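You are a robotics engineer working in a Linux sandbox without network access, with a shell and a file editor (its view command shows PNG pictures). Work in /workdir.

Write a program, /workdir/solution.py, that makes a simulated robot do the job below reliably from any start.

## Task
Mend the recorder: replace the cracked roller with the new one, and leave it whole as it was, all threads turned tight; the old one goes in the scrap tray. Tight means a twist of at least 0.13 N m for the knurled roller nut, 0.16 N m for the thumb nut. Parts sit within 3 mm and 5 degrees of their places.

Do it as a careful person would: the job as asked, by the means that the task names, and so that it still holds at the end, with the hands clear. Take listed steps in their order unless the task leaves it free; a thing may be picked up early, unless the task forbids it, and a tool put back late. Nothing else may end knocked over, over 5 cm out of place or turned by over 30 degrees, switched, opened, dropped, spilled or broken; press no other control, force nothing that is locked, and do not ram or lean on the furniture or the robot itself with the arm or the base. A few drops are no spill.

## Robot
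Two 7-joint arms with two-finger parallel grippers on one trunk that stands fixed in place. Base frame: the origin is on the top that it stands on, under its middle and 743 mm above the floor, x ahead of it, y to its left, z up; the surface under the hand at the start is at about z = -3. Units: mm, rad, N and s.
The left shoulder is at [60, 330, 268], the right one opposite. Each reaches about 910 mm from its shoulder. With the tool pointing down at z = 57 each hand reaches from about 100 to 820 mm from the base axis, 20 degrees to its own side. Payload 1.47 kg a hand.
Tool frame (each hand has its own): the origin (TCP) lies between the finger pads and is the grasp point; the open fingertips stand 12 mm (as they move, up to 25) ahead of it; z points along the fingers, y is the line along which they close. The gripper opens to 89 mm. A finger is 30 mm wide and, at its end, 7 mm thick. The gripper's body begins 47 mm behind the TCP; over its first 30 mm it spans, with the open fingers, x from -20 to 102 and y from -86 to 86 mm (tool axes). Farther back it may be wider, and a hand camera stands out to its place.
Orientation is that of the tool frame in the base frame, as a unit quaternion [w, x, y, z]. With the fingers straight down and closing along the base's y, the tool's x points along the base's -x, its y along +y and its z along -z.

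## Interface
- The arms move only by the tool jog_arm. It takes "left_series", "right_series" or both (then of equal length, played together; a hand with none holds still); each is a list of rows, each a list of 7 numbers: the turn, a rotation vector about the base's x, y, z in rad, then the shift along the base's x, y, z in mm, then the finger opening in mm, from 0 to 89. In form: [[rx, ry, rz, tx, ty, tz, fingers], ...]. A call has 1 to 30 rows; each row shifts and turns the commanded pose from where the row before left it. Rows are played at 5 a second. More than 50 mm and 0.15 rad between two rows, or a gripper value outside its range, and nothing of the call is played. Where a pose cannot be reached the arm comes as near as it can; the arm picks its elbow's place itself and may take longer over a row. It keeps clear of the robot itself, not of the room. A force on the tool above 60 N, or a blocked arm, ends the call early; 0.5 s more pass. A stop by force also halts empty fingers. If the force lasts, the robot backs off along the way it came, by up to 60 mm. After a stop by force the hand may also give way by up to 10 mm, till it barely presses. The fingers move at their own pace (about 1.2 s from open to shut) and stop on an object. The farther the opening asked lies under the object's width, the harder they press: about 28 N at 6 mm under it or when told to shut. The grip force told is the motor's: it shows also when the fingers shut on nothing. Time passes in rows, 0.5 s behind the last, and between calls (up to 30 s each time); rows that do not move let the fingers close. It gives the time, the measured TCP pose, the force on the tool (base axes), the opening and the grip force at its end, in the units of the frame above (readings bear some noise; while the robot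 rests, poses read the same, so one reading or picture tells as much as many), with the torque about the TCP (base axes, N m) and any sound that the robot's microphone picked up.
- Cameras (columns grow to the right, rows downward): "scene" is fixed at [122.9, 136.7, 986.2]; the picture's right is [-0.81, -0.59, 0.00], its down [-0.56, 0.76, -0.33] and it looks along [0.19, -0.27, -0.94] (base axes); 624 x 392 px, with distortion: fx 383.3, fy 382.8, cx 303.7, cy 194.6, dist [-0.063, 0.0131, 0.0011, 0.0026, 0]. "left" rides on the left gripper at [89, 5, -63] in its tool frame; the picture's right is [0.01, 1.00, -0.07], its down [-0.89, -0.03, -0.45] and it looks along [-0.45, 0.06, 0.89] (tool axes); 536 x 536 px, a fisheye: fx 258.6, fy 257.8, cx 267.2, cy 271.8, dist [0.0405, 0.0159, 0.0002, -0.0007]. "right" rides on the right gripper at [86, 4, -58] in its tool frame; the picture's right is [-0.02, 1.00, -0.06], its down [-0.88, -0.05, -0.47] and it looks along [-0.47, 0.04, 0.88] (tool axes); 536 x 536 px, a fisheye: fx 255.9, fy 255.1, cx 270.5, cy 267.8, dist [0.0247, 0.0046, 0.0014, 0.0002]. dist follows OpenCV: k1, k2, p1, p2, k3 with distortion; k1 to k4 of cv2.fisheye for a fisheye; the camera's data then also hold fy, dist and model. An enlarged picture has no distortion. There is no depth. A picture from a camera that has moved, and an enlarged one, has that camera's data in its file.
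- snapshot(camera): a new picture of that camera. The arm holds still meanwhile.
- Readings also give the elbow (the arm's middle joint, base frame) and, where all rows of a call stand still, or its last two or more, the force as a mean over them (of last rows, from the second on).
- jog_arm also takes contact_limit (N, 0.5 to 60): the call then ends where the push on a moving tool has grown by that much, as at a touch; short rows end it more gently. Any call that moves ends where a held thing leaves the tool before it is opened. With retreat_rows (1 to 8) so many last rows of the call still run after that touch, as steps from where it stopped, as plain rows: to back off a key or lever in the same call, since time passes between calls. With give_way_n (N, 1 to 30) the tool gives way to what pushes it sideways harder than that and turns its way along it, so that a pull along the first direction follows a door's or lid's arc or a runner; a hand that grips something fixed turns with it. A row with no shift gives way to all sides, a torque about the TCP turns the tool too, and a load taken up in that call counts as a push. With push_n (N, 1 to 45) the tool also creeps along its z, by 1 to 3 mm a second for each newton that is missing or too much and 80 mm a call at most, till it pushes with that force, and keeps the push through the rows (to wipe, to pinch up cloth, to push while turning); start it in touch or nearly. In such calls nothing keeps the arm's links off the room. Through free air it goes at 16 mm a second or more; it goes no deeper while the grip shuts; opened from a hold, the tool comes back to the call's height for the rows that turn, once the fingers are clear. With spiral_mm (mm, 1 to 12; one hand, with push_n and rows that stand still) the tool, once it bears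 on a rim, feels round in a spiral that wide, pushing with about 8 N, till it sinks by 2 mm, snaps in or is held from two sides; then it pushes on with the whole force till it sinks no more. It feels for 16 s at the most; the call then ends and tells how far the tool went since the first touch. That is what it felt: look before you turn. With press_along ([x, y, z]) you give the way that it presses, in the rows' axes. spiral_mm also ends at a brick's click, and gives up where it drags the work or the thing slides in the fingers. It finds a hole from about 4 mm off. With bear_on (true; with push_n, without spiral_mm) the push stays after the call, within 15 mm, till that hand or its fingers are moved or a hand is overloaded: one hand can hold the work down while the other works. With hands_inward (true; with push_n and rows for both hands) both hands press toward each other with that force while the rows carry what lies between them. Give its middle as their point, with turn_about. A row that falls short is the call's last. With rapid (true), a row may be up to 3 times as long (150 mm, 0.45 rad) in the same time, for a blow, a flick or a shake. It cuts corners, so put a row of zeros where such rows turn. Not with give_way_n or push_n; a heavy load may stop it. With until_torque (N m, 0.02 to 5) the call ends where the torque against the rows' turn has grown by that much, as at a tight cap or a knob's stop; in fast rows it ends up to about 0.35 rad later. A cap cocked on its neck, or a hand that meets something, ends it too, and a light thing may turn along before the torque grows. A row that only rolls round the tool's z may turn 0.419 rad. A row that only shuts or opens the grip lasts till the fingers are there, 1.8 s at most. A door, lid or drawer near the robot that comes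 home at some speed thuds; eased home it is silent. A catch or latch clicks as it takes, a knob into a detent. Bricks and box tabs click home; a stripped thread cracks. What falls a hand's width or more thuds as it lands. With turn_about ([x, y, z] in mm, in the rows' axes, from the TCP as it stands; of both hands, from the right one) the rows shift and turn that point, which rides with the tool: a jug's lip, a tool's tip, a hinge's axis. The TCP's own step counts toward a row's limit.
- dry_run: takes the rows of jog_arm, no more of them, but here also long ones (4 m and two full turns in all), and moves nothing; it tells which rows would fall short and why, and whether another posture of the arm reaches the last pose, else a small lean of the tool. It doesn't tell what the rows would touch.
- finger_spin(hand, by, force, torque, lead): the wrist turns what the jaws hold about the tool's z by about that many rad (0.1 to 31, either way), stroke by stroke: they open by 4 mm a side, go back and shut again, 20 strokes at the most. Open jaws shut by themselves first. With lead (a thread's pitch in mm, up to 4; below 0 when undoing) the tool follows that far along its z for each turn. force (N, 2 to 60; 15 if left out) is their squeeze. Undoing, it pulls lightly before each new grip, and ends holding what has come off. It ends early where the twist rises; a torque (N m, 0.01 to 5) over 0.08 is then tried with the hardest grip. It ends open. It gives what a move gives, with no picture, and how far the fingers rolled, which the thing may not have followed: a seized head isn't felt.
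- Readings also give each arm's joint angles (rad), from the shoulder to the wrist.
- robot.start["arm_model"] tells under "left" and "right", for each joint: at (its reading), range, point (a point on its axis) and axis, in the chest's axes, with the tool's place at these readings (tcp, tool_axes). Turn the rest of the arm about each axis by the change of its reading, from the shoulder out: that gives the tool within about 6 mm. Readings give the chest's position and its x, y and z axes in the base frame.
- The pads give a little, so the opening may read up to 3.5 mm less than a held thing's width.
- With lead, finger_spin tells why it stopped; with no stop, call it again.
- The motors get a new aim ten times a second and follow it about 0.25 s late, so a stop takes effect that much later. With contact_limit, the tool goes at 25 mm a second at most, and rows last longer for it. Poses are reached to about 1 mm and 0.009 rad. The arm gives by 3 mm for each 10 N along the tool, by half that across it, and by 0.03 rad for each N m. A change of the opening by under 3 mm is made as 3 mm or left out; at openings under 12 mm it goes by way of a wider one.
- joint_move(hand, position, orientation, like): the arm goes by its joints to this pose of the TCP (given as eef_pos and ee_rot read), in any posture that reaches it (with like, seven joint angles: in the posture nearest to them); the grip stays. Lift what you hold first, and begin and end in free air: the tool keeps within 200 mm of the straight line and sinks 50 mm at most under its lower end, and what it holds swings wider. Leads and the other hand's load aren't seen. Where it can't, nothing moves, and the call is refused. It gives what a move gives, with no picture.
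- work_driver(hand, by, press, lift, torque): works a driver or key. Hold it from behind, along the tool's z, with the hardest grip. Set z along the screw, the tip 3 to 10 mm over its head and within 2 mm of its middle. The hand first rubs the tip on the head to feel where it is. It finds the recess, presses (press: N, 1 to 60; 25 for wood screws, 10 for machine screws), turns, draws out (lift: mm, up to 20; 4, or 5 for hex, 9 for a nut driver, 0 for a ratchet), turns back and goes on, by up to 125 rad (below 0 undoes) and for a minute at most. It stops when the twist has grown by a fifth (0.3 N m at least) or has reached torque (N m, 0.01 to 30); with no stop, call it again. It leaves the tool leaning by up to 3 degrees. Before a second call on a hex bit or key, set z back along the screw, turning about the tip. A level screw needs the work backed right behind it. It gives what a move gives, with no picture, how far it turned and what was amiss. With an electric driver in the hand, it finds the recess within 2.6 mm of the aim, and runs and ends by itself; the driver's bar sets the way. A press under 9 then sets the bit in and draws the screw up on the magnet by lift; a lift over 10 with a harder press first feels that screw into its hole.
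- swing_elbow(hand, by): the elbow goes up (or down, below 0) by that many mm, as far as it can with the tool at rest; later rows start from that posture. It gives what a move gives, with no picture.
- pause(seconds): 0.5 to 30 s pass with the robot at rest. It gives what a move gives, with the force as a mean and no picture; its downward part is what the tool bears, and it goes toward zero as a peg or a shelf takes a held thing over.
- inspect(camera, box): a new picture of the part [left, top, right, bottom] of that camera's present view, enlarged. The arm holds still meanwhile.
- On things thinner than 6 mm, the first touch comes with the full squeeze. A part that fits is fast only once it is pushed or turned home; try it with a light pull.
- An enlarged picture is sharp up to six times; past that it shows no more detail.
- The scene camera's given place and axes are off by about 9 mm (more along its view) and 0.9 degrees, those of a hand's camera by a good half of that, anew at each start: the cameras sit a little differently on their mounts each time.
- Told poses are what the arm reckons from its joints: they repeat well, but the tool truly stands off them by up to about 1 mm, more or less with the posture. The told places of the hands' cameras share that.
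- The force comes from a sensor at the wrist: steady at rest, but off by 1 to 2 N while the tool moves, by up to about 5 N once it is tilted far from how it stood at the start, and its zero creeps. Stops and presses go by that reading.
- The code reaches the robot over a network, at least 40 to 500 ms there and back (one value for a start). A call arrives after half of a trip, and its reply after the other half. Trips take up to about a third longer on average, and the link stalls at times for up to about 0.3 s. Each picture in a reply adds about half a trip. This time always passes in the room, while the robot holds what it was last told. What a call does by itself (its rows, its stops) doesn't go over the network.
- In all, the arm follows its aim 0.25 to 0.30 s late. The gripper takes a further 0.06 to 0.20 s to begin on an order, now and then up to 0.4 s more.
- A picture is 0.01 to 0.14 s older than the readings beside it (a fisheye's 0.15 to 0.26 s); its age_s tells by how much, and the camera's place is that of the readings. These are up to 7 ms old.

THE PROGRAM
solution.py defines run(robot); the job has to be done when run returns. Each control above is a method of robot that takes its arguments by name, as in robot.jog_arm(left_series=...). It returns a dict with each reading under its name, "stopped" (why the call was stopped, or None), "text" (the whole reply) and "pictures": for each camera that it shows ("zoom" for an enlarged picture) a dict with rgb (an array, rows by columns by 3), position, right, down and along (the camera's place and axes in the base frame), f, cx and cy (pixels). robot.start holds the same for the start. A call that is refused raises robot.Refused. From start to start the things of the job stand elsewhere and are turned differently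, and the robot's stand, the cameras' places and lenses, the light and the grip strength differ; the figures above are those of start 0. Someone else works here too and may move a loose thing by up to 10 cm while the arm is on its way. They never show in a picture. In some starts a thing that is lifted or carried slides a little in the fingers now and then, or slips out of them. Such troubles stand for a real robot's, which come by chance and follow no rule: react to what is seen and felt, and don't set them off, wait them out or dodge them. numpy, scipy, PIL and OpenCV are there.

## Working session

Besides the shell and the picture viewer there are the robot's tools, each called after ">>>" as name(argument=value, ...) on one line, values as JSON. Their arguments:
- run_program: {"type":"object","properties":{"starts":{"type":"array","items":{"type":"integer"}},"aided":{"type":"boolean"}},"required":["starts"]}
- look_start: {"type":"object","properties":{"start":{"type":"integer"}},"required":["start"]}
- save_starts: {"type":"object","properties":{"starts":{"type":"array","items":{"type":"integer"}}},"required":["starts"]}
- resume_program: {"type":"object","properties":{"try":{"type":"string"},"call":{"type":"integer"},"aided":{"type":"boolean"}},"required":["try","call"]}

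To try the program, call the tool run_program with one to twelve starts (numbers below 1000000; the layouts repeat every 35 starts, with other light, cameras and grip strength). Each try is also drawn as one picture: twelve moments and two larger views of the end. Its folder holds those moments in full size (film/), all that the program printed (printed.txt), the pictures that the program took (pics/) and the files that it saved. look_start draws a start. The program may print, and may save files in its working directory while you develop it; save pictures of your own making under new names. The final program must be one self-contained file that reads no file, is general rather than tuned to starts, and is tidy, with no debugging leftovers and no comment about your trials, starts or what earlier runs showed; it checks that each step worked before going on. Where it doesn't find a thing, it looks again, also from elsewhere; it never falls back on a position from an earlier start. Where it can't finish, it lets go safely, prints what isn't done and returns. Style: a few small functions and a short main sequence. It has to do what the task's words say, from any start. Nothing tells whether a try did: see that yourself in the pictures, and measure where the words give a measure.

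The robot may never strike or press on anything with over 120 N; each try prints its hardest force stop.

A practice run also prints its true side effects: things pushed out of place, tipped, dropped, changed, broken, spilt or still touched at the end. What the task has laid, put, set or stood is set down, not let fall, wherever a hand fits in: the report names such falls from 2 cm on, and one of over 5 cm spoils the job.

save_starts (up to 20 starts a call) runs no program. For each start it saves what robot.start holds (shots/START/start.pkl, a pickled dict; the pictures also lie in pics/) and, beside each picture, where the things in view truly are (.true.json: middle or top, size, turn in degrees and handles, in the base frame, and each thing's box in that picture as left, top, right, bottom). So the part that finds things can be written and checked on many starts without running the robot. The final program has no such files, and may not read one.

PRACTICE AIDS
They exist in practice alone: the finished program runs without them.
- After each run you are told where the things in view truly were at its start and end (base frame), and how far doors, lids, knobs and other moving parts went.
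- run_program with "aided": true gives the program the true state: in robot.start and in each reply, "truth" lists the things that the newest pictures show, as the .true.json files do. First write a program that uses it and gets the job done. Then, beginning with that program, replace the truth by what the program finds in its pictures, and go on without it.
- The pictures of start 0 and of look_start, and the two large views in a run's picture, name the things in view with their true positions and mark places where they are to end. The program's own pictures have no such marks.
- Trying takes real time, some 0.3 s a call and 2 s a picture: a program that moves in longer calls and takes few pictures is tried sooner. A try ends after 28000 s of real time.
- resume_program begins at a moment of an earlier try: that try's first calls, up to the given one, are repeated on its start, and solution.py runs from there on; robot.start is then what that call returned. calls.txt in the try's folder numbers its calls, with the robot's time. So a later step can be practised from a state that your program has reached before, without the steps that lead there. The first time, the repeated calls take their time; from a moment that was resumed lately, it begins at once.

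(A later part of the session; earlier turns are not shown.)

View /workdir/dev/m.png

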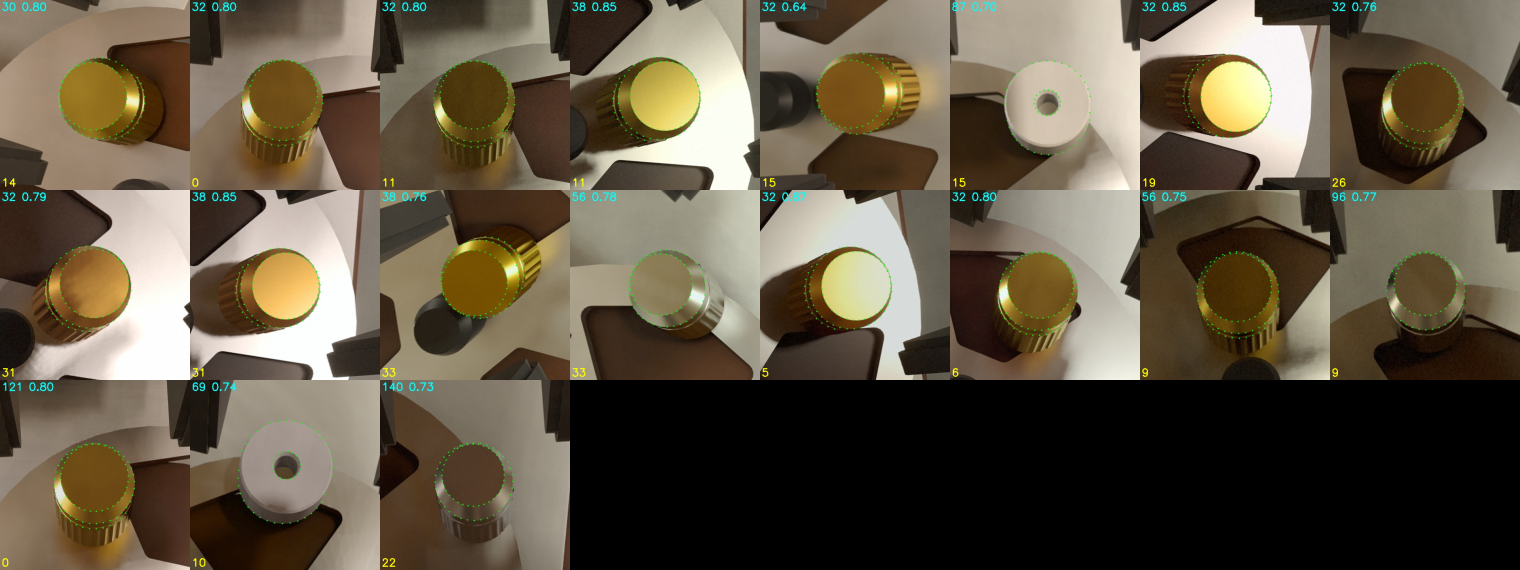

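```bash
cd /workdir && cmp dev/main.py solution.py && sed -n 1,330p dev/main.py
```

```text
"""Replace a tape recorder's cracked pinch roller.

The left hand takes off the thumb nuts, the head cover, the roller nut and the washer and lays them on
the mat. The right hand puts the old roller in the scrap tray and fits the new one. The left hand then
puts everything back and turns the nuts tight. Parts are found by fitting their outlines to the hand
cameras' pictures; heights are found by touch. Units: mm, rad, N and N m.
"""
from collections import namedtuple
from contextlib import suppress
from itertools import islice, product
from operator import itemgetter

import cv2
import numpy as np
from scipy import ndimage
from scipy.optimize import least_squares, minimize
from scipy.spatial.transform import Rotation

UP = np.array([0.0, 0.0, 1.0])
PLAN = 480       # cells along each side of a plan view
MATCH = 0.42     # least score of an outline that counts as found
CLEAR = 0.58     # score at which a search looks no further
SWEEP = 2.9      # the wrist is used up to this angle either way
PITCH = 1.0      # of all three threads
HOVER = 22       # gap under the fingertips for a close look


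class Trouble(Exception):
    """A step did not work."""


# ---------------------------------------------------------------- geometry

def unit(vector):
    return vector / np.linalg.norm(vector)


def bearing(vector):
    return np.arctan2(vector[1], vector[0])


def apart(a, b):
    return np.linalg.norm(a[:2] - b[:2])


def wrapped(angle):
    return (angle + np.pi) % (2 * np.pi) - np.pi


def placed(points, pose):
    """Points carried to a pose, which is x, y, z, yaw and the tilts about x and y."""
    return points @ Rotation.from_euler("zxy", pose[3:]).as_matrix().T + pose[:3]


def on_level(eye, points, level):
    """Where the rays from an eye through points meet a level."""
    rays = points - eye
    return eye + rays * (level - eye[2]) / rays[..., 2:]


def rim(pose, half_x, half_y=None):
    """Points all round a level circle or rectangle."""
    if half_y is None:
        return placed(arc(half_x, step=3), pose)
    corners = np.array([[1, 1, 0], [1, -1, 0], [-1, -1, 0], [-1, 1, 0]]) * [half_x, half_y, 0]
    return placed(np.linspace(corners, np.roll(corners, 1, 0), 60).reshape(-1, 3), pose)


def within(edge, point):
    """How far a point lies inside a rim; below 0 if outside."""
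    return cv2.pointPolygonTest(cv2.convexHull(np.float32(edge[:, :2])), point[:2].tolist(), True)


# ---------------------------------------------------------------- shapes

def arc(radius, depth=0.0, start=-180, end=180, step=10):
    angles = np.radians(np.arange(start, end + 1, step))
    return np.c_[radius * np.cos(angles), radius * np.sin(angles), np.full(len(angles), -depth)]


def mirrored(start, end, count):
    """A line and its images across the x and y axes."""
    return [np.linspace(start, end, count + 1) * [x, y, 1] for x in (1, -1) for y in (1, -1)]


def strokes(*curves):
    return np.concatenate([np.stack([curve[:-1], curve[1:]], 1) for curve in curves])


def upturned(nut):
    return nut._replace(outline=strokes(arc(nut.width / 2 - 0.2), arc(4.1, step=15)), lean=1.4)


def propped(shape, slope):
    """A long shape that slopes down toward y."""
    return shape._replace(outline=placed(shape.outline, np.r_[0, 0, 0, 0, -slope, 0]), lean=slope)


def on_side(shape, *rings):
    """A round shape lying with its top toward y. Each of its rings is a radius and a depth under the top."""
    radius, length = shape.width / 2, shape.height
    edges = [arc(r, 0, 10, 170, 20)[:, [0, 2, 1]] + [0, length / 2 - depth, -radius] for r, depth in rings]
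    flanks = mirrored([radius + 0.15, 0, -radius], [radius + 0.15, length / 3, -radius], 2 + len(rings))
    return Shape(strokes(*edges, *flanks), shape.width, length, shape.width, radius - 7, lean=0.8)


# Sizes hold for a recorder with its posts SPAN apart and are scaled to the one that is found. Heights count from
# the mat. Outlines count from the middle of the top, and round ones have their x toward the camera. `spare` is how
# much of a part is left under the fingertips, and `lean` how far a fallen part is tilted to drop on its next face.
Shape = namedtuple("Shape", "outline width length height spare lean", defaults=[0.0])
THUMB_NUT = Shape(strokes(arc(9.58), arc(11.64, 2.06), arc(11.7, 4.2, -60, 60)), 23.3, 23.3, 13.1, 2.5)
ROLLER_NUT = Shape(strokes(arc(7.6), arc(9.65, 2.05)), 19.2, 19.2, 11.1, 2.5)
WASHER = Shape(strokes(arc(13.6, 0.55, 90, 270), arc(13.6, 4.55, -90, 90), arc(4.1, step=20)), 27.3, 27.3, 5.0, 1.2)
ROLLER = Shape(strokes(arc(16.18, 0.6, 90, 270, 5), arc(16.1, 17.2, -80, 80), arc(6.83, 0.4, -140, 140)),
               32.3, 32.3, 17.2, 2.5)
COVER = Shape(strokes(*mirrored([27.1, 0, 0], [27.1, 86, 0], 7), *mirrored([0, 86.3, 0], [27, 86.3, 0], 7),
                      *mirrored([13.1, 0, 0], [13.1, 52, 0], 3)), 54.5, 173.0, 27.0, 8.0)
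FALLEN_THUMB_NUT = upturned(THUMB_NUT), on_side(THUMB_NUT, (9.6, 0), (11.6, 2.1), (11.7, 4.2), (11.5, 13.1))
FALLEN_ROLLER_NUT = upturned(ROLLER_NUT), on_side(ROLLER_NUT, (7.6, 0), (9.6, 2.1), (9.7, 4.2), (9.5, 11.1))
FALLEN_ROLLER = (on_side(ROLLER, (16, 0.3), (16, 16.9)),)
FALLEN_COVER = (propped(COVER, 0.58),)
PIN = strokes(arc(2.0, step=20), arc(3.1, 1.5, 60, 300, 20), *mirrored([0, 3.08, -1.5], [0, 3.08, -6.5], 3))
TYRE = strokes(arc(11.5, 0, -35, 35, 5), arc(11.5, 0, 145, 215, 5))
SPAN, SPINDLE_Y = 145.0, -30.1
NUT_TOP, STUD_TOP, COVER_TOP, SPINDLE_TOP, REEL_TOP, DECK_TOP = 129.0, 123.8, 115.9, 99.4, 80.0, 67.0

# What stands in the gripper's way, in the recorder's frame: x, y, top, and a radius or two half sides.
CASE = (52, 0, DECK_TOP, 136, 162)
FIXTURES = (CASE,
            (112, 81, REEL_TOP, 65), (112, -81, REEL_TOP, 65), (112, 81, 90, 10), (112, -81, 90, 10),  # reels, hubs
            (0, SPAN / 2, STUD_TOP, 5), (0, -SPAN / 2, STUD_TOP, 5),  # posts
            (0, -20, SPINDLE_TOP, 4, 13), (3, 33, 90, 8, 20),  # spindle with capstan, heads
            (-59, 61, 90, 10, 80), (310, -260, 250, 75, 220))  # keys, leaflet
# Where there is room to turn a fallen part over: x, y and the way the hand leans.
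TURNING_PLACES = {"nut": (165, 336, 1.75), "roller": (25, -225, 0.0), "cover": (66, 280, -np.pi / 2)}


# ---------------------------------------------------------------- seeing

class Plan:
    """A picture redrawn as seen from above, true to scale on the level of `centre`."""

    def __init__(self, picture, eye, axes, centre, half):
        self.eye, self.centre, self.step = eye, np.array(centre), 2 * half / PLAN
        self.blur = max(0.8, 0.18 / self.step)
        rays = (self.point(np.dstack(np.indices((PLAN, PLAN)))) - eye) @ axes.T
        pixels = rays[..., :2] / np.maximum(rays[..., 2:], 1) * picture["f"] + [picture["cx"], picture["cy"]]
        self.rgb = cv2.remap(np.float32(picture["rgb"]), np.float32(pixels - 0.5), None, cv2.INTER_LINEAR,
                             borderMode=cv2.BORDER_REPLICATE)

    def point(self, cells):
        return self.centre + (np.asarray(cells) - PLAN / 2) * self.step @ np.eye(3)[:2]

    def edges(self, blur):
        """Edges as complex numbers: twice their direction, and their strength against their surroundings."""
        along_x, along_y = np.gradient(cv2.GaussianBlur(np.sqrt(self.rgb + 8), (0, 0), blur), axis=(0, 1))
        slope = (along_x + 1j * along_y) * blur
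        energy = (np.abs(slope) ** 2).sum(-1) + 1e-9
        around = 3 * cv2.GaussianBlur(energy, (0, 0), 2.5 * blur) + 0.08 ** 2
        return np.complex64(-(slope ** 2).sum(-1) / np.sqrt(energy * around))

    def trace(self, outline, pose):
        """The cells on which an outline's strokes fall, and their directions in the form of edges()."""
        ends = on_level(self.eye, placed(outline, pose), self.centre[2]) - self.centre
        return ends.mean(1)[:, :2] / self.step + PLAN / 2, np.exp(2j * np.angle((ends[:, 1] - ends[:, 0]) @ [1, 1j, 0]))

    def scan(self, outline, reach, yaws, lifts):
        """The likeliest poses of an outline within `reach` of the centre, best first."""
        field, span, found = self.edges(2 * self.blur), int(reach / self.step), []
        for yaw, level in product(yaws, self.centre[2] + np.array(lifts)):
            cells, directions = self.trace(outline, np.r_[on_level(self.eye, self.centre, level), yaw, 0, 0])
            stencil = np.zeros_like(field)
            np.add.at(stencil, tuple(np.clip(cells.round().astype(int), 0, PLAN - 1).T), directions)
            pair = [np.dstack([f.real, f.imag]) for f in (field, stencil[span:-span, span:-span])]
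            scores = cv2.matchTemplate(*pair, cv2.TM_CCORR) / len(cells)
            for i, j in np.argwhere((scores == cv2.dilate(scores, np.ones((25, 25)))) & (scores > MATCH / 2)):
                top = on_level(self.eye, self.point(np.r_[i, j] - span + PLAN / 2), level)
                found.append((scores[i, j], np.r_[top, yaw, 0, 0]))
        return [pose for score, pose in sorted(found, key=itemgetter(0), reverse=True)]

    def refine(self, outline, pose, freedom):
        """An outline's best pose near a guess, and its score. `freedom` tells if its yaw and tilts may change."""
        ways = np.diag(np.r_[1, 1, 0, np.array(freedom) / outline.max()])
        ways[2, :3] = (pose[:3] - self.eye) / outline.max()
        ways = ways[ways.any(1)]

        def misfit(change):
            cells, directions = self.trace(outline, pose + change @ ways)
            return -(ndimage.map_coordinates(field, cells.T, order=1) / directions).real.mean()

        for blur in (2 * self.blur, self.blur):
            field, simplex = self.edges(blur), np.eye(len(ways) + 1, len(ways), -1) * blur * self.step
            best = minimize(misfit, simplex[0], method="Nelder-Mead",
                            options={"initial_simplex": simplex, "xatol": 0.005, "fatol": 0.001})
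            pose = pose + best.x @ ways
        return pose, -best.fun

    def tyre_colour(self, pose):
        """The colour of the tyre of a roller at that pose; perished rubber is brown."""
        cells = np.clip(self.trace(TYRE, pose)[0].astype(int), 0, PLAN - 1)
        red, _, blue = np.median(self.rgb[tuple(cells.T)], axis=0)
        return "brown" if red > 1.6 * blue + 10 else "black"


def scout(hand, outline, near, reach, yaws=None, lifts=(0,)):
    """Take a plan round a point and scan it, at those yaws (none for round things) and heights over the point."""
    yaws = [bearing(hand.eye - near)] if yaws is None else yaws
    highest = on_level(hand.eye, near, near[2] + max(lifts))
    points = on_level(hand.eye, np.vstack([placed(outline[:, 0], np.r_[highest, yaw, 0, 0]) for yaw in yaws]), near[2])
    plan = hand.look(near, np.vstack([points + [x, y, 0] for x, y in product((-reach - 1, reach + 1), repeat=2)]))
    return plan, plan.scan(outline, reach, yaws, lifts)


def best_fit(hand, outline, near, reach, yaws=None, lifts=(0,), tilted=False, colour=None):
    """The best pose of an outline near a point, and its score: 0 if it is much tilted or of the wrong colour."""
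    plan, guesses = scout(hand, outline, near, reach, yaws, lifts)
    pose, score = plan.refine(outline, guesses[0], (yaws is not None, tilted, tilted)) if guesses else (None, 0)
    plausible = score and np.hypot(*pose[4:]) < 0.3 and colour in (None, plan.tyre_colour(pose))
    return pose, score if plausible else 0


def spot(*where, **options):
    """The pose that best_fit gives, or None if the outline isn't seen there."""
    pose, score = best_fit(*where, **options)
    return pose if score >= MATCH else None


# ---------------------------------------------------------------- moving

def fingertips(opening):
    """How far the fingertips stand ahead of the TCP."""
    return np.sqrt(55 ** 2 - (opening / 2 - 9) ** 2) - 30


class Hand:
    """One arm with its fingers pointing down. It steers `point`, which rides at `offset` in the tool's axes."""

    def __init__(self, robot, side, parts):
        self.robot, self.side, self.sign = robot, side, 1 if side == "left" else -1
        self.offset, self.jaws, self.load = np.zeros(3), 89, None
        self.recorder, self.parts, self.tray = None, parts, np.empty((0, 3))
        self.read(robot.start)
        self.aim, self.aim_tool = self.tcp, self.tool
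        self.shoulder = np.array(robot.start["arm_model"][side]["point"][0])
        self.lens = robot.start["pictures"][side]
        self.mount = self.tool.inv().apply(self.lens["position"] - self.tcp)
        self.axes = self.tool.inv().apply([self.lens[axis] for axis in ("right", "down", "along")])
        self.camera_shift, self.camera_turn = np.zeros(3), np.zeros(3)

    def read(self, reply):
        names = ("eef_pos", "ee_rot", "opening", "moment", "joint angles")
        self.tcp, quaternion, self.opening, moment, joints = (np.array(reply[f"{self.side}_{n}"]) for n in names)
        self.tool = Rotation.from_quat(np.roll(quaternion, -1))
        self.wrist, self.twist = self.sign * joints[6], moment[2]

    @property
    def point(self):
        return self.tcp + self.tool.apply(self.offset)

    @property
    def eye(self):
        return self.tcp + self.tool.apply(self.mount + self.camera_shift)

    @property
    def yaw(self):
        return bearing(self.aim_tool.apply([-1, 0, 0]))

    def jog(self, rows, **options):
        """Play rows of turns and shifts, keeping track of the commanded pose; true if they were stopped early."""
        for batch in np.array_split(np.c_[rows, np.full(len(rows), self.jaws)], (len(rows) + 29) // 30):
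            reply = self.robot.jog_arm(**{f"{self.side}_series": batch.tolist()}, **options)
            self.read(reply)
            for row in batch:
                self.aim, self.aim_tool = self.aim + row[3:6], Rotation.from_rotvec(row[:3]) * self.aim_tool
            if reply["stopped"] and "contact_limit" in options:
                self.aim[2] = self.tcp[2]
            elif reply["stopped"] or "push_n" in options or "out of reach" in reply["text"]:
                self.aim, self.aim_tool = self.tcp, self.tool
            if self.load and self.opening < self.load.width - 5:
                part, self.load = self.load, None
                part.pose[:2], part.lost = self.point[:2], True
                raise Trouble(f"the {part.name} slipped out of the fingers")
            if reply["stopped"]:
                return True
        return False

    def grip(self, opening):
        self.jaws = opening
        self.jog(np.zeros((1, 6)))

    def steer(self, point, turn=0.0, lean=0.0, step=45, rate=0.4, **options):
        """Go straight to a point while turning about it, to end leaning away from the camera; true if stopped early."""
        start, leaning = self.aim + self.aim_tool.apply(self.offset), np.arcsin(self.aim_tool.apply([1, 0, 0])[2])
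        way = np.linalg.norm(point - start) + abs(turn) * np.linalg.norm(self.offset[:2])
        count = min(max(way / step, abs(turn) / 0.14), max(way / 1.5, abs(turn) / rate)) + abs(lean - leaning) / 0.1
        angles = np.linspace([leaning, self.yaw], [lean, self.yaw + turn], int(count) + 2)
        tools = Rotation.concatenate([self.aim_tool, Rotation.from_euler("yz", angles[1:] + [np.pi, 0])])
        path = np.linspace(start, point, len(angles)) - tools.apply(self.offset)
        return self.jog(np.c_[(tools[1:] * tools[:-1].inv()).as_rotvec(), np.diff(path, axis=0)], **options)

    def move(self, point, turn=0.0, **options):
        """Steer through free air. The next move makes good part of the error that is left."""
        stopped = self.steer(point, turn, **options)
        self.aim = (self.aim + self.tcp) / 2
        self.aim_tool = Rotation.concatenate([self.aim_tool, self.tool]).mean([3, 1])
        if stopped or np.linalg.norm(point - self.point) > 6:
            raise Trouble(f"the {self.side} hand did not get to {np.round(point)}")

    def settle(self, point):
        """Come down gently and exactly on a point."""
        self.move(point + UP * 3, step=5, contact_limit=4)
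        for attempt in range(8):
            self.move(point, step=5, contact_limit=4)
            if max(apart(point, self.point), abs(point - self.point)[2]) < 0.4 + 0.05 * attempt:
                break

    def feel(self, rise, step, limit=3):
        """Go straight up or down; true if something held the hand back."""
        count = int(abs(rise) / step) + 1
        return self.jog([np.r_[0, 0, 0, UP * rise / count]] * count, contact_limit=limit)

    def touch(self, level, beyond=6):
        """Go down to a touch; tells how far above `level` it came."""
        if self.point[2] < level + 8 or not self.feel(level + 4 - self.point[2], 4, 4):
            self.feel(level - beyond - self.point[2], 1.5)
        return self.point[2] - level

    def reaches(self, point):
        return 200 < apart(point, self.shoulder) < 650
```

```bash
cd /workdir && sed -n 330,640p dev/main.py
```

```text
    def turn_for(self, point, yaw):
        """The turn that gives the hand that yaw at that place, and the wrist's angle there."""
        unturned = self.wrist + bearing(self.tcp - self.shoulder) - bearing(point - self.shoulder)
        wrist = wrapped(unturned + yaw - self.yaw)
        return wrist - unturned, wrist

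    def travel(self, point, yaw):
        """Go up, across and down; for more than a short step, up till the recorder is cleared."""
        level = point[2]
        if self.recorder and (apart(point, self.point) > 8 or abs(self.turn_for(point, yaw)[0]) > 0.2):
            level = max(level, self.recorder.at(0, 0, NUT_TOP)[2] + 42 - self.offset[2])
        if self.point[2] < level - 3:
            self.move(np.r_[self.point[:2], level])
        self.move(np.r_[point[:2], level], self.turn_for(point, yaw)[0], step=25 if self.load else 45)
        if point[2] < level:
            self.move(point, contact_limit=6)

    def withdraw(self):
        self.travel(np.array([360, 400 * self.sign, 330]), self.sign * np.pi / 2)

    def look(self, centre, points):
        """A plan round `centre`, made from an enlarged picture that takes in those points."""
        rays = self.tool.inv().apply(points - self.eye) @ self.axes.T
        sideways = np.linalg.norm(rays[:, :2], axis=1, keepdims=True)
        pixels = rays[:, :2] / sideways * np.arctan2(sideways, rays[:, 2:]) * self.lens["f"]
        pixels = np.clip(pixels + [self.lens["cx"], self.lens["cy"]], 8, len(self.lens["rgb"]) - 8)
        box = np.r_[pixels.min(0) - 8, pixels.max(0) + 8].astype(int).tolist()
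        picture = self.robot.inspect(camera=self.side, box=box)["pictures"]["zoom"]
        axes = Rotation.from_rotvec(self.tool.apply(self.camera_turn)).apply(
            [picture[axis] for axis in ("right", "down", "along")])
        eye = picture["position"] + self.tool.apply(self.camera_shift)
        return Plan(picture, eye, axes, centre, abs(points - centre).max())


# ---------------------------------------------------------------- the recorder and its parts

class Recorder:
    """The recorder's frame: on the mat under the cover's middle, x to the rear, y to the left."""

    def __init__(self, cover_top, yaw, scale):
        self.yaw, self.scale = yaw, scale
        self.pose = np.r_[cover_top - UP * COVER_TOP * scale, yaw, 0, 0]
        self.rims = [rim(np.r_[self.at(x, y, top), yaw, 0, 0], *np.multiply(size, scale))
                     for x, y, top, *size in FIXTURES]
        self.case = self.rims[FIXTURES.index(CASE)]

    def at(self, x, y, z):
        return placed(np.array([x, y, z]) * self.scale, self.pose)


class Part:
    """A part, the hand that works it, the y of its pins, its top's height on them, and where it is laid aside."""

    def __init__(self, name, hand, shape, pins, top, rest, fallen=(), twist=0.0, colour=None):
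        recorder = hand.recorder
        self.name, self.hand, self.shapes, self.twist, self.colour = name, hand, (shape, *fallen), twist, colour
        self.pins = [recorder.at(0, y, SPINDLE_TOP if y == SPINDLE_Y else STUD_TOP) for y in pins]
        self.seat = np.r_[recorder.at(0, np.mean(pins), top), recorder.yaw, 0, 0]
        self.rest = np.r_[recorder.at(*rest, shape.height), recorder.yaw, 0, 0]
        self.pose, self.lost, self.done, self.failed_grips = self.seat.copy(), False, False, []
        self.assume(shape)
        hand.parts.append(self)

    def assume(self, shape):
        """Take the part to lie as one of its shapes."""
        self.outline, self.width, self.length, self.height, self.spare = (
            size * self.hand.recorder.scale for size in shape[:-1])
        self.lean, self.round, self.long = shape.lean, shape.width == shape.length, shape.length == COVER.length
        self.open = self.width + (14 if self.long else 9)
        self.offset = np.array([0, 0, fingertips(self.width) + self.spare - self.height])

    def on_pin(self):
        return apart(self.pose, self.seat) < 8

    def yaws(self, yaw, degrees, step=1.5):
        return None if self.round else yaw + np.radians(np.arange(-degrees, degrees + 1, step))

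    def failed_yaws(self, pose):
        """The hand's yaws in the grips that failed at that place."""
        return [yaw for place, yaw in self.failed_grips if apart(place, pose) < 12]

    def surroundings(self):
        """The rims of the fixtures and of the other parts."""
        return self.hand.recorder.rims + [rim(other.pose, other.width / 2, None if other.round else other.length / 2)
                                          for other in self.hand.parts if not (other is self or other.lost)]


def survey(hand):
    """Find the recorder by its head cover."""
    for x, y in ((290, 60), (290, -60), (290, 180), (400, 60)):
        near = np.array([x, y, COVER_TOP + 8])
        hand.travel(near + [60, 0, 215], 0)
        seen = spot(hand, COVER.outline, near, 110, np.radians(np.arange(-30, 31, 1.5)), range(-48, 43, 6))
        if seen is not None:
            top = on_level(hand.eye, seen[:3], near[2])
            return Recorder(top, seen[3], (hand.eye[2] - top[2]) / (hand.eye[2] - seen[2]))
    raise Trouble("the recorder was not found")


def camera_error(sightings, nuts):
    """The camera's shift and turn on its mount, and the nuts' places, that make the sighted rays meet."""
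    def unpack(x):
        return x[:3], x[3:6] / 500, np.c_[x[6:].reshape(2, 2), nuts[:, 2]]

    def misses(x):
        shift, turn, tops = unpack(x)
        return np.concatenate([x[:6] / 50] + [
            np.cross(tops[i] - eye - tool.apply(shift), Rotation.from_rotvec(tool.apply(turn)).apply(ray))
            for i, eye, tool, ray in sightings])

    return unpack(least_squares(misses, np.r_[np.zeros(6), nuts[:, :2].ravel()], loss="soft_l1", f_scale=0.15).x)


def calibrate(hand, rough):
    """Sight the thumb nuts from several sides and touch one: that fixes the hand's camera and the recorder."""
    nuts, sightings = np.array([rough.at(0, y, NUT_TOP) for y in (-SPAN / 2, SPAN / 2)]), []
    for over, quarter in ((1, 0), (1, 1), (1, 2), (0, 2), (0, 1), (0, 0)):
        hand.travel(nuts[over] + UP * 85, rough.yaw + hand.sign * quarter * np.pi / 2)
        for i, nut in enumerate(nuts):
            seen = spot(hand, THUMB_NUT.outline * rough.scale, nut, 30, lifts=range(-32, 29, 4))
            if seen is not None:
                sightings.append((i, hand.eye, hand.tool, unit(seen[:3] - hand.eye)))
    if len(sightings) < 8:
        raise Trouble("the thumb nuts were not seen clearly")
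    shift, turn, nuts = camera_error(sightings, nuts)
    hand.jaws = 0
    hand.move(nuts[0] + UP * (fingertips(0) + 30), step=5)
    lift = UP * (hand.touch(nuts[0, 2] + fingertips(0) + 15, 40) + 15)
    hand.camera_shift, hand.camera_turn = hand.camera_shift + shift - lift, hand.camera_turn + turn
    scale = apart(*nuts) / SPAN
    hand.recorder = Recorder(nuts.mean(0) + lift - UP * THUMB_NUT.height * scale,
                             bearing(nuts[1] - nuts[0]) - np.pi / 2, scale)
    hand.withdraw()


def overlook(hand, point):
    """Put the camera high over a point."""
    hand.travel(np.r_[point[0], point[1] + 70 * hand.sign, 250], hand.sign * np.pi / 2)


def find_tray(hand):
    """The middle of the scrap tray's floor. The tray is the large red patch beside the recorder."""
    middle = hand.tray.mean(0) if len(hand.tray) else hand.recorder.at(130, -290, 22)
    for aside in (0, 0, -50, 40):
        overlook(hand, middle + [aside, 0, 0])
        plan = hand.look(middle, rim(np.r_[middle, 0, 0, 0], 170, 170))
        red, green, _ = np.moveaxis(plan.rgb, -1, 0)
        labels, _ = ndimage.label(ndimage.binary_closing(red > 2.1 * green + 15, iterations=3))
        patch = np.argwhere(labels == 1 + np.bincount(labels.ravel(), minlength=2)[1:].argmax())
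        if len(patch) * plan.step ** 2 > 1500:
            centre, size, angle = cv2.minAreaRect(np.float32(plan.point(patch)[:, :2]))
            middle, last = np.r_[centre, middle[2]], middle
            if apart(middle, last) < 50 and 55 < min(size) <= max(size) < 135:
                hand.tray = rim(np.r_[middle, np.radians(angle), 0, 0], size[0] / 2, size[1] / 2)
                return middle - UP * 18
    raise Trouble("the scrap tray was not found")


def roomy_grip(part, pose):
    """The hand's yaw, and the part's shift across the pads, that leave the gripper most room at that pose."""
    hand, half, square = part.hand, part.open / 2, pose[3] - np.pi / 2
    things = np.vstack([hand.tray, *part.surroundings()]) - pose[:3] + UP * (part.height - part.spare)
    # From each height over the fingertips on, the gripper spans that far back, forth and to either side.
    tiers = ((-1, -15, 15, half + 8), (10, -15, 15, half + 13), (25, -17, 17, half + 20),
             (44, -20, 20, half + 35), (62, -22, 22, half + 50), (62, 0, 115, 35), (90, -45, 115, 86))

    def merit(grip):
        yaw, shift = grip
        x, y, z = (Rotation.from_euler("z", np.pi - yaw).apply(things) + [shift, 0, 0]).T
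        room = min(np.maximum(np.maximum(back - x, x - forth), abs(y) - side)[z > height].min(initial=20)
                   for height, back, forth, side in tiers)
        awkwardness = abs(wrapped(yaw - square)) + 0.4 * abs(shift + 7 * bool(part.lean))
        doubt = sum(8 * np.cos(yaw - failed) ** 8 for failed in part.failed_yaws(pose))
        return 10 * np.tanh(room / 5) - awkwardness - doubt - 999 * (abs(hand.turn_for(pose[:3], yaw)[1]) > SWEEP)

    loose = apart(pose, part.seat) > 8
    yaws = square + np.radians(np.arange(0, 360, 10 if part.round and loose else 180))
    shifts = np.linspace(-1, 1, 7) * (27 if part.long else 11) if loose and not hand.load else [0]
    return max(product(yaws, shifts), key=merit)


def hover(part, pose):
    """Bring the hand over a pose, ready to put the part there or to take it."""
    hand, (yaw, shift) = part.hand, roomy_grip(part, pose)
    if not hand.load:
        hand.offset, hand.jaws = part.offset + [shift, 0, 0], part.open
    hand.travel(pose[:3] + UP * (HOVER + max(part.height - part.spare, 10)), yaw)


def look_closely(part, pose):
    """Hover over a place and, if the part is there, note exactly where."""
    hover(part, pose)
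    seen = spot(part.hand, part.outline, pose[:3], 10, part.yaws(pose[3], 6), range(-8, 9, 4),
                part.long and part.lost, part.colour)
    part.lost = seen is None
    if not part.lost:
        level = pose[2] if abs(seen[2] - pose[2]) < 2.5 else seen[2]
        part.pose = np.r_[on_level(part.hand.eye, seen[:3], level), (part.seat if part.round else seen)[3:]]
    return not part.lost


def floor_under(part, point):
    """The height of what a part would lie on at that point."""
    tops = [edge[0, 2] for edge in part.surroundings() if within(edge, point) > 0]
    return max(tops, default=part.hand.recorder.pose[2])


def likely_feet(part, shape, place):
    """The feet of things that look like that shape and lie on the mat or on the recorder round a place, best first."""
    hand, recorder = part.hand, part.hand.recorder
    part.assume(shape)
    yaws = part.yaws(0, 75) if part.long else part.yaws(0, 180, 15)
    floors = (36, 46, 56, DECK_TOP) if part.long and part.lean else (-4, COVER.height, DECK_TOP, REEL_TOP, COVER_TOP)
    near = np.r_[place[:2], recorder.pose[2] + part.height]
    tops = scout(hand, part.outline, near, 130, yaws, np.multiply(floors, recorder.scale))[1]
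    feet = [np.r_[top[:3] - UP * part.height, top[3:]] for top in tops[:150] if hand.reaches(top)]
    return [foot for foot in feet if abs(foot[2] - floor_under(part, foot)) < part.length / 3]


def candidates(part):
    """The feet of things that may be the part, from its last place outward."""
    hand, tried = part.hand, []
    grid = [hand.recorder.at(x, y, 0) for x in (0, 130) for y in range(-330, 331, 165)]
    for place in filter(hand.reaches, [part.pose, *sorted(grid, key=lambda point: apart(point, part.pose))[:5]]):
        overlook(hand, place)
        ranked = [item for shape in part.shapes for item in enumerate(likely_feet(part, shape, place))]
        feet = (foot for rank, foot in sorted(ranked, key=itemgetter(0)))
        for foot in islice((f for f in feet if all(np.linalg.norm(f - other) > 10 for other in tried)), 6):
            tried.append(foot)
            yield foot


def identify(part, foot):
    """Look straight down at a thing; tells the score, shape and pose with which the part matches it best."""
    fits = []
    overlook(part.hand, foot)
    for shape in part.shapes:
        part.assume(shape)
        yaws, lifts = (part.yaws(foot[3], 9), range(-24, 25, 8)) if part.long else (part.yaws(0, 180, 5), (-8, 0, 8))
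        top = foot[:3] + UP * part.height
        pose, score = best_fit(part.hand, part.outline, top, 20, yaws, lifts, part.long, part.colour)
        fits.append((score and score - 0.03 * len(part.failed_yaws(pose)), shape, pose))
    return max(fits, key=itemgetter(0))


def matches(part):
    """How the part may lie: clear matches as soon as they are seen, then the doubtful ones, best first."""
    doubtful = []
    for foot in candidates(part):
        match = identify(part, foot)
        if match[0] >= CLEAR:
            yield match
        elif match[0] > MATCH / 2:
            doubtful.append(match)
    yield from sorted(doubtful, key=itemgetter(0), reverse=True)[:3]


def locate(part):
    """Find a part: where it was last, or else anywhere round that place. Ends hovering over it."""
    if part.on_pin():
        part.assume(part.shapes[0])
    if (part.on_pin() or not part.lost) and look_closely(part, part.seat if part.on_pin() else part.pose):
        return
    for score, shape, pose in matches(part):
        part.assume(shape)
        if look_closely(part, pose):
            return
    raise Trouble(f"the {part.name} was not found")


def sight_pin(hand, pin, above):
    """A pin's tip as seen from three sides, since from one of them its shadow may pass for it."""
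    hand.travel(above, hand.recorder.yaw - np.pi / 2)
    for wrist in np.clip(hand.wrist, 0.5 - SWEEP, SWEEP - 0.5) + np.array([-0.5, 0, 0.5]):
        hand.move(above, wrist - hand.wrist)
        seen = spot(hand, PIN * hand.recorder.scale, pin, 7)
        if seen is not None and abs(seen[2] - pin[2]) < 4:
            yield on_level(hand.eye, seen[:3], pin[2])


def find_seat(part):
    """Measure where the pins that take a part stand now."""
    part.assume(part.shapes[0])
    part.hand.offset, part.hand.jaws = part.offset, part.open
    for pin in part.pins:
        sightings = list(sight_pin(part.hand, pin, pin + UP * (HOVER + part.height + 9)))
        if not sightings:
            raise Trouble(f"the pin for the {part.name} was not found")
        pin[:] = np.median(sightings, 0)
    part.seat[:2] = np.mean(part.pins, 0)[:2]
    if len(part.pins) == 2:
        part.seat[3] = bearing(part.pins[1] - part.pins[0]) - np.pi / 2


def check_hold(part):
    """See how the part sits in the fingers, to steer by the middle of its top; tells how far it had slid."""
    hand, before, yaws = part.hand, part.hand.point, part.yaws(part.hand.yaw + np.pi / 2, 0)
    upright, free = (spot(hand, part.outline, before, 14, yaws, range(-12, 9, 2), tilted) for tilted in (False, True))
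    if upright is None or free is None or np.hypot(*free[4:]) > np.radians(4 if part.round else 2):
        raise Trouble(f"the {part.name} sits askew in the fingers")
    level = before[2] if abs(upright[2] - before[2]) < 1.5 else upright[2]
    hand.offset = hand.tool.inv().apply(on_level(hand.eye, upright[:3], level) - hand.tcp)
    return np.linalg.norm(hand.point - before)


# ---------------------------------------------------------------- handling

def grasp(part):
    part.hand.grip(0)
    if not -4.5 < part.hand.opening - part.width < 0.13 * part.width:
```

```bash
cd /workdir && sed -n 640,930p dev/main.py
```

```text
    if not -4.5 < part.hand.opening - part.width < 0.13 * part.width:
        release(part)
        raise Trouble(f"the fingers missed the {part.name}")


def release(part):
    part.hand.load, part.hand.offset = None, part.offset
    if part.hand.jaws != part.open:
        part.hand.grip(part.open)


def stroke(nut, turn, **options):
    """Turn a gripped nut and follow its thread; true if stopped early."""
    nut.pose[2] += PITCH * turn / (2 * np.pi)
    return nut.hand.steer(nut.pose[:3], turn, **options)


def regrip(nut, wrist):
    """Let go of a nut, swing the wrist to that angle and grip again; tells the twist read with open fingers."""
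    release(nut)
    nut.hand.move(nut.pose[:3], wrist - nut.hand.wrist)
    idle = nut.hand.twist
    grasp(nut)
    return idle


def unscrew(nut):
    """Undo a nut till a light pull lifts it."""
    for count in range(16):
        regrip(nut, -SWEEP)
        stroke(nut, SWEEP - nut.hand.wrist)
        if nut.pose[2] > nut.seat[2] + 3.5 and not nut.hand.feel(6, 1.2):
            return
    release(nut)
    raise Trouble(f"the {nut.name} does not come off")


def start_thread(nut, entry):
    """Set a held nut on its pin, give it a turn under a light push, and try with a light pull that it holds."""
    hand = nut.hand
    if not -6 < hand.touch(entry[2], 8) < 1.5:
        raise Trouble(f"the {nut.name} missed its pin")
    nut.pose = np.r_[entry[:2], hand.point[2], nut.seat[3:]]
    hand.offset = hand.offset - UP * 1.5
    hand.steer(nut.pose[:3])
    stroke(nut, -SWEEP - hand.wrist)
    if not hand.feel(6, 1.2):
        raise Trouble(f"the {nut.name}'s thread did not take")


def tighten(nut):
    """Turn a nut on in small steps till it bears well over the twist asked; tells the most that it bore."""
    idle, most = regrip(nut, SWEEP), 0
    for count in range(24):
        stroke(nut, -0.05)
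        most = max(most, nut.hand.twist - idle)
        if most >= 1.45 * nut.twist:
            break
    return most


def screw_down(nut):
    """Run a started nut down to its seat and turn it tight."""
    for count in range(24):
        nut.pose[2] = max(nut.pose[2], nut.seat[2] + PITCH / 2)
        regrip(nut, SWEEP)
        rate = 0.4 if nut.pose[2] > nut.seat[2] + 3 else 0.2
        if stroke(nut, -SWEEP - nut.hand.wrist, rate=rate, until_torque=0.06):
            twist = tighten(nut)
            if twist > 1.15 * nut.twist:
                print(f"The {nut.name} is tight at {twist:.2f} N m.")
                return
    release(nut)
    raise Trouble(f"the {nut.name} does not get tight")


def slide_home(part):
    """Lower a held part over its pins, feeling for them if it lands on their tips."""
    hand = part.hand
    hand.feel(part.seat[2] - 4 - hand.point[2], 2, 4)
    for options in ({"push_n": 3}, {"push_n": 6, "spiral_mm": 4}):
        if hand.point[2] > part.seat[2] + 3:
            hand.jog(np.zeros((10, 6)), **options)
    if hand.point[2] > part.seat[2] + 3.5:
        raise Trouble(f"the {part.name} does not go home")


def straddle(part):
    """Bring the open fingers down beside a loose part, taking the height from a touch of what it lies on."""
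    hand = part.hand
    hover(part, part.pose)
    hand.settle(np.r_[part.pose[:2], hand.point[2] - 10])
    error = hand.touch(part.pose[2] - part.spare + fingertips(part.open) - fingertips(part.width))
    if error > max(3.5, 1.6 * part.spare):
        raise Trouble(f"the fingers cannot get down beside the {part.name}")
    hand.move(part.pose[:3] + UP * (min(error, 6) if error > -4 else 0))


def tip_over(part):
    """Lay a held part down with the hand leaning, so that it drops on its next face."""
    hand, (x, y, yaw) = part.hand, TURNING_PLACES[part.name.split()[-1]]
    height = 50 + max(part.height, part.length / 2)
    above = hand.recorder.at(x, y, 0) + UP * height
    hand.travel(above, hand.recorder.yaw + yaw)
    hand.move(above, lean=part.lean)
    hand.feel(-height, 2)
    release(part)
    part.pose[:2], part.lost = above[:2], True
    hand.feel(50, 5, 10)


def uncover(fallen):
    """Fetch a nut that fell close to the head cover, taking the cover off for that."""
    robot = fallen.hand.robot
    in_the_way = [part for part in fallen.hand.parts[:3] if part.on_pin()]
    to_refit = [part for part in reversed(in_the_way) if part.done]
    fallen.failed_grips = []
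    for part in [*in_the_way, fallen]:
        persist(robot, take_off, part)
    for part in to_refit:
        persist(robot, put_on, part)


def seize(part):
    """Find a part and get hold of it, unscrewing it if it is a nut on its pin."""
    hand, cover = part.hand, part.hand.parts[2]
    if part.failed_grips and cover.on_pin() and not part.on_pin() and within(hand.recorder.case, part.pose) > 0:
        uncover(part)
    try:
        locate(part)
        hand.settle(part.pose[:3]) if part.on_pin() else straddle(part)
        unscrew(part) if part.twist and part.on_pin() else grasp(part)
    except Trouble:
        part.failed_grips.append((part.pose.copy(), hand.yaw))
        part.lost = True
        raise
    hand.load, part.done, part.failed_grips = part, False, []


def pick_up(part):
    """Take a part from wherever it is, and lift it upright, clear of its pins or of what it lies on."""
    hand = part.hand
    if not hand.load:
        seize(part)
    rise = part.pins[0][2] + part.height - hand.point[2] if apart(hand.point, part.seat) < 10 else 0
    if hand.feel(max(rise, 0) + 5, 3, 8):
        part.pose[:3] = hand.point
        release(part)
        raise Trouble(f"the {part.name} sticks")
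    if part.lean:
        tip_over(part)
        raise Trouble(f"the {part.name} had to be turned over")


def set_down(part, pose):
    """Lower the held part till it stands, let go, and see that it stays."""
    hover(part, pose)
    if part.hand.touch(pose[2], 15) > 4 + max(part.height / 2, part.length / 6):
        pose[1] += 40 * part.hand.sign
        raise Trouble(f"something lies where the {part.name} should go")
    part.pose = pose.copy()
    release(part)
    locate(part)


def skirt_posts(cover):
    """Carry the cover behind its posts rather than across them."""
    cover.hand.travel(cover.hand.recorder.at(66, 0, NUT_TOP + 42), cover.hand.yaw)


def take_off(part):
    pick_up(part)
    if part.long and part.on_pin():
        skirt_posts(part)
    set_down(part, part.rest)


def scrap(roller):
    hand = roller.hand
    floor = find_tray(hand)
    pick_up(roller)
    set_down(roller, np.r_[floor + UP * roller.height, roller.seat[3:]])
    find_tray(hand)
    if within(hand.tray, roller.pose) < roller.width / 3:
        raise Trouble(f"the {roller.name} is not in the tray")
    roller.done = True


def put_on(part):
    hand = part.hand
    if hand.load or part.on_pin() or (part.long and part.lost):
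        take_off(part)
    find_seat(part)
    pick_up(part)
    if part.long:
        skirt_posts(part)
    entry = np.r_[part.seat[:2], part.pins[0][2] + part.height]
    hand.travel(entry + UP * 15, roomy_grip(part, part.seat)[0])
    if part.twist:
        hand.move(entry + UP * 15, SWEEP - hand.wrist)
    check_hold(part)
    for attempt in range(3):
        hand.settle(entry + UP * 3)
        if check_hold(part) < 0.8:
            break
    if part.twist:
        start_thread(part, entry)
        screw_down(part)
    else:
        slide_home(part)
    release(part)
    part.pose = part.seat.copy()
    if not look_closely(part, part.seat) or np.linalg.norm((part.pose - part.seat)[:3]) > 2.4:
        raise Trouble(f"the {part.name} does not sit right")
    part.done = True


# ---------------------------------------------------------------- the job

def persist(robot, step, *subjects):
    """Do a step, starting it afresh a few times if it goes wrong."""
    for attempt in range(11):
        try:
            return step(*subjects)
        except (Trouble, robot.Refused) as trouble:
            print(f"Trying again: {trouble}.")
    step(*subjects)


def get_bearings(left, right):
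    left.jaws = right.jaws = 89
    right.withdraw()
    calibrate(left, survey(left))
    calibrate(right, left.recorder)


def mend(robot, left, right):
    persist(robot, get_bearings, left, right)
    kept = [Part("right thumb nut", left, THUMB_NUT, [-SPAN / 2], NUT_TOP, (165, 212), FALLEN_THUMB_NUT, twist=0.16),
            Part("left thumb nut", left, THUMB_NUT, [SPAN / 2], NUT_TOP, (165, 254), FALLEN_THUMB_NUT, twist=0.16),
            Part("head cover", left, COVER, [-SPAN / 2, SPAN / 2], COVER_TOP, (66, 255), FALLEN_COVER),
            Part("roller nut", left, ROLLER_NUT, [SPINDLE_Y], 104.7, (165, 294), FALLEN_ROLLER_NUT, twist=0.13),
            Part("washer", left, WASHER, [SPINDLE_Y], 93.7, (165, 336))]
    old = Part("cracked roller", right, ROLLER, [SPINDLE_Y], 88.9, (20, -215), FALLEN_ROLLER, colour="brown")
    new = Part("new roller", right, ROLLER, [SPINDLE_Y], 88.9, (45, -215), FALLEN_ROLLER, colour="black")
    new.pose[:3], new.lost = right.recorder.at(80, -240, 0), True
    for part in filter(Part.on_pin, kept):
        persist(robot, take_off, part)
    left.withdraw()
    persist(robot, locate, new)
    persist(robot, scrap, old)
    persist(robot, put_on, new)
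    right.withdraw()
    for part in reversed(kept):
        persist(robot, put_on, part)
    if not all(part.done for part in kept):
        raise Trouble("a part that came off again is not back on")


def let_go(hand):
    """Lay down what the hand still holds, open it and draw it clear."""
    with suppress(Trouble, hand.robot.Refused):
        if hand.load:
            hover(hand.load, hand.load.rest)
    with suppress(Trouble, hand.robot.Refused):
        if hand.load:
            hand.load = None
            hand.feel(-hand.tcp[2], 3)
        hand.grip(min(hand.opening + 9, 89))
        hand.withdraw()


def run(robot):
    parts = []
    hands = Hand(robot, "left", parts), Hand(robot, "right", parts)
    try:
        mend(robot, *hands)
        print("The recorder is mended.")
    except (Trouble, robot.Refused) as trouble:
        left_over = ", ".join(part.name for part in parts if not part.done)
        print(f"The recorder is not mended: {trouble}. Not done: {left_over or 'the whole job'}.")
    for hand in hands:
        let_go(hand)
```

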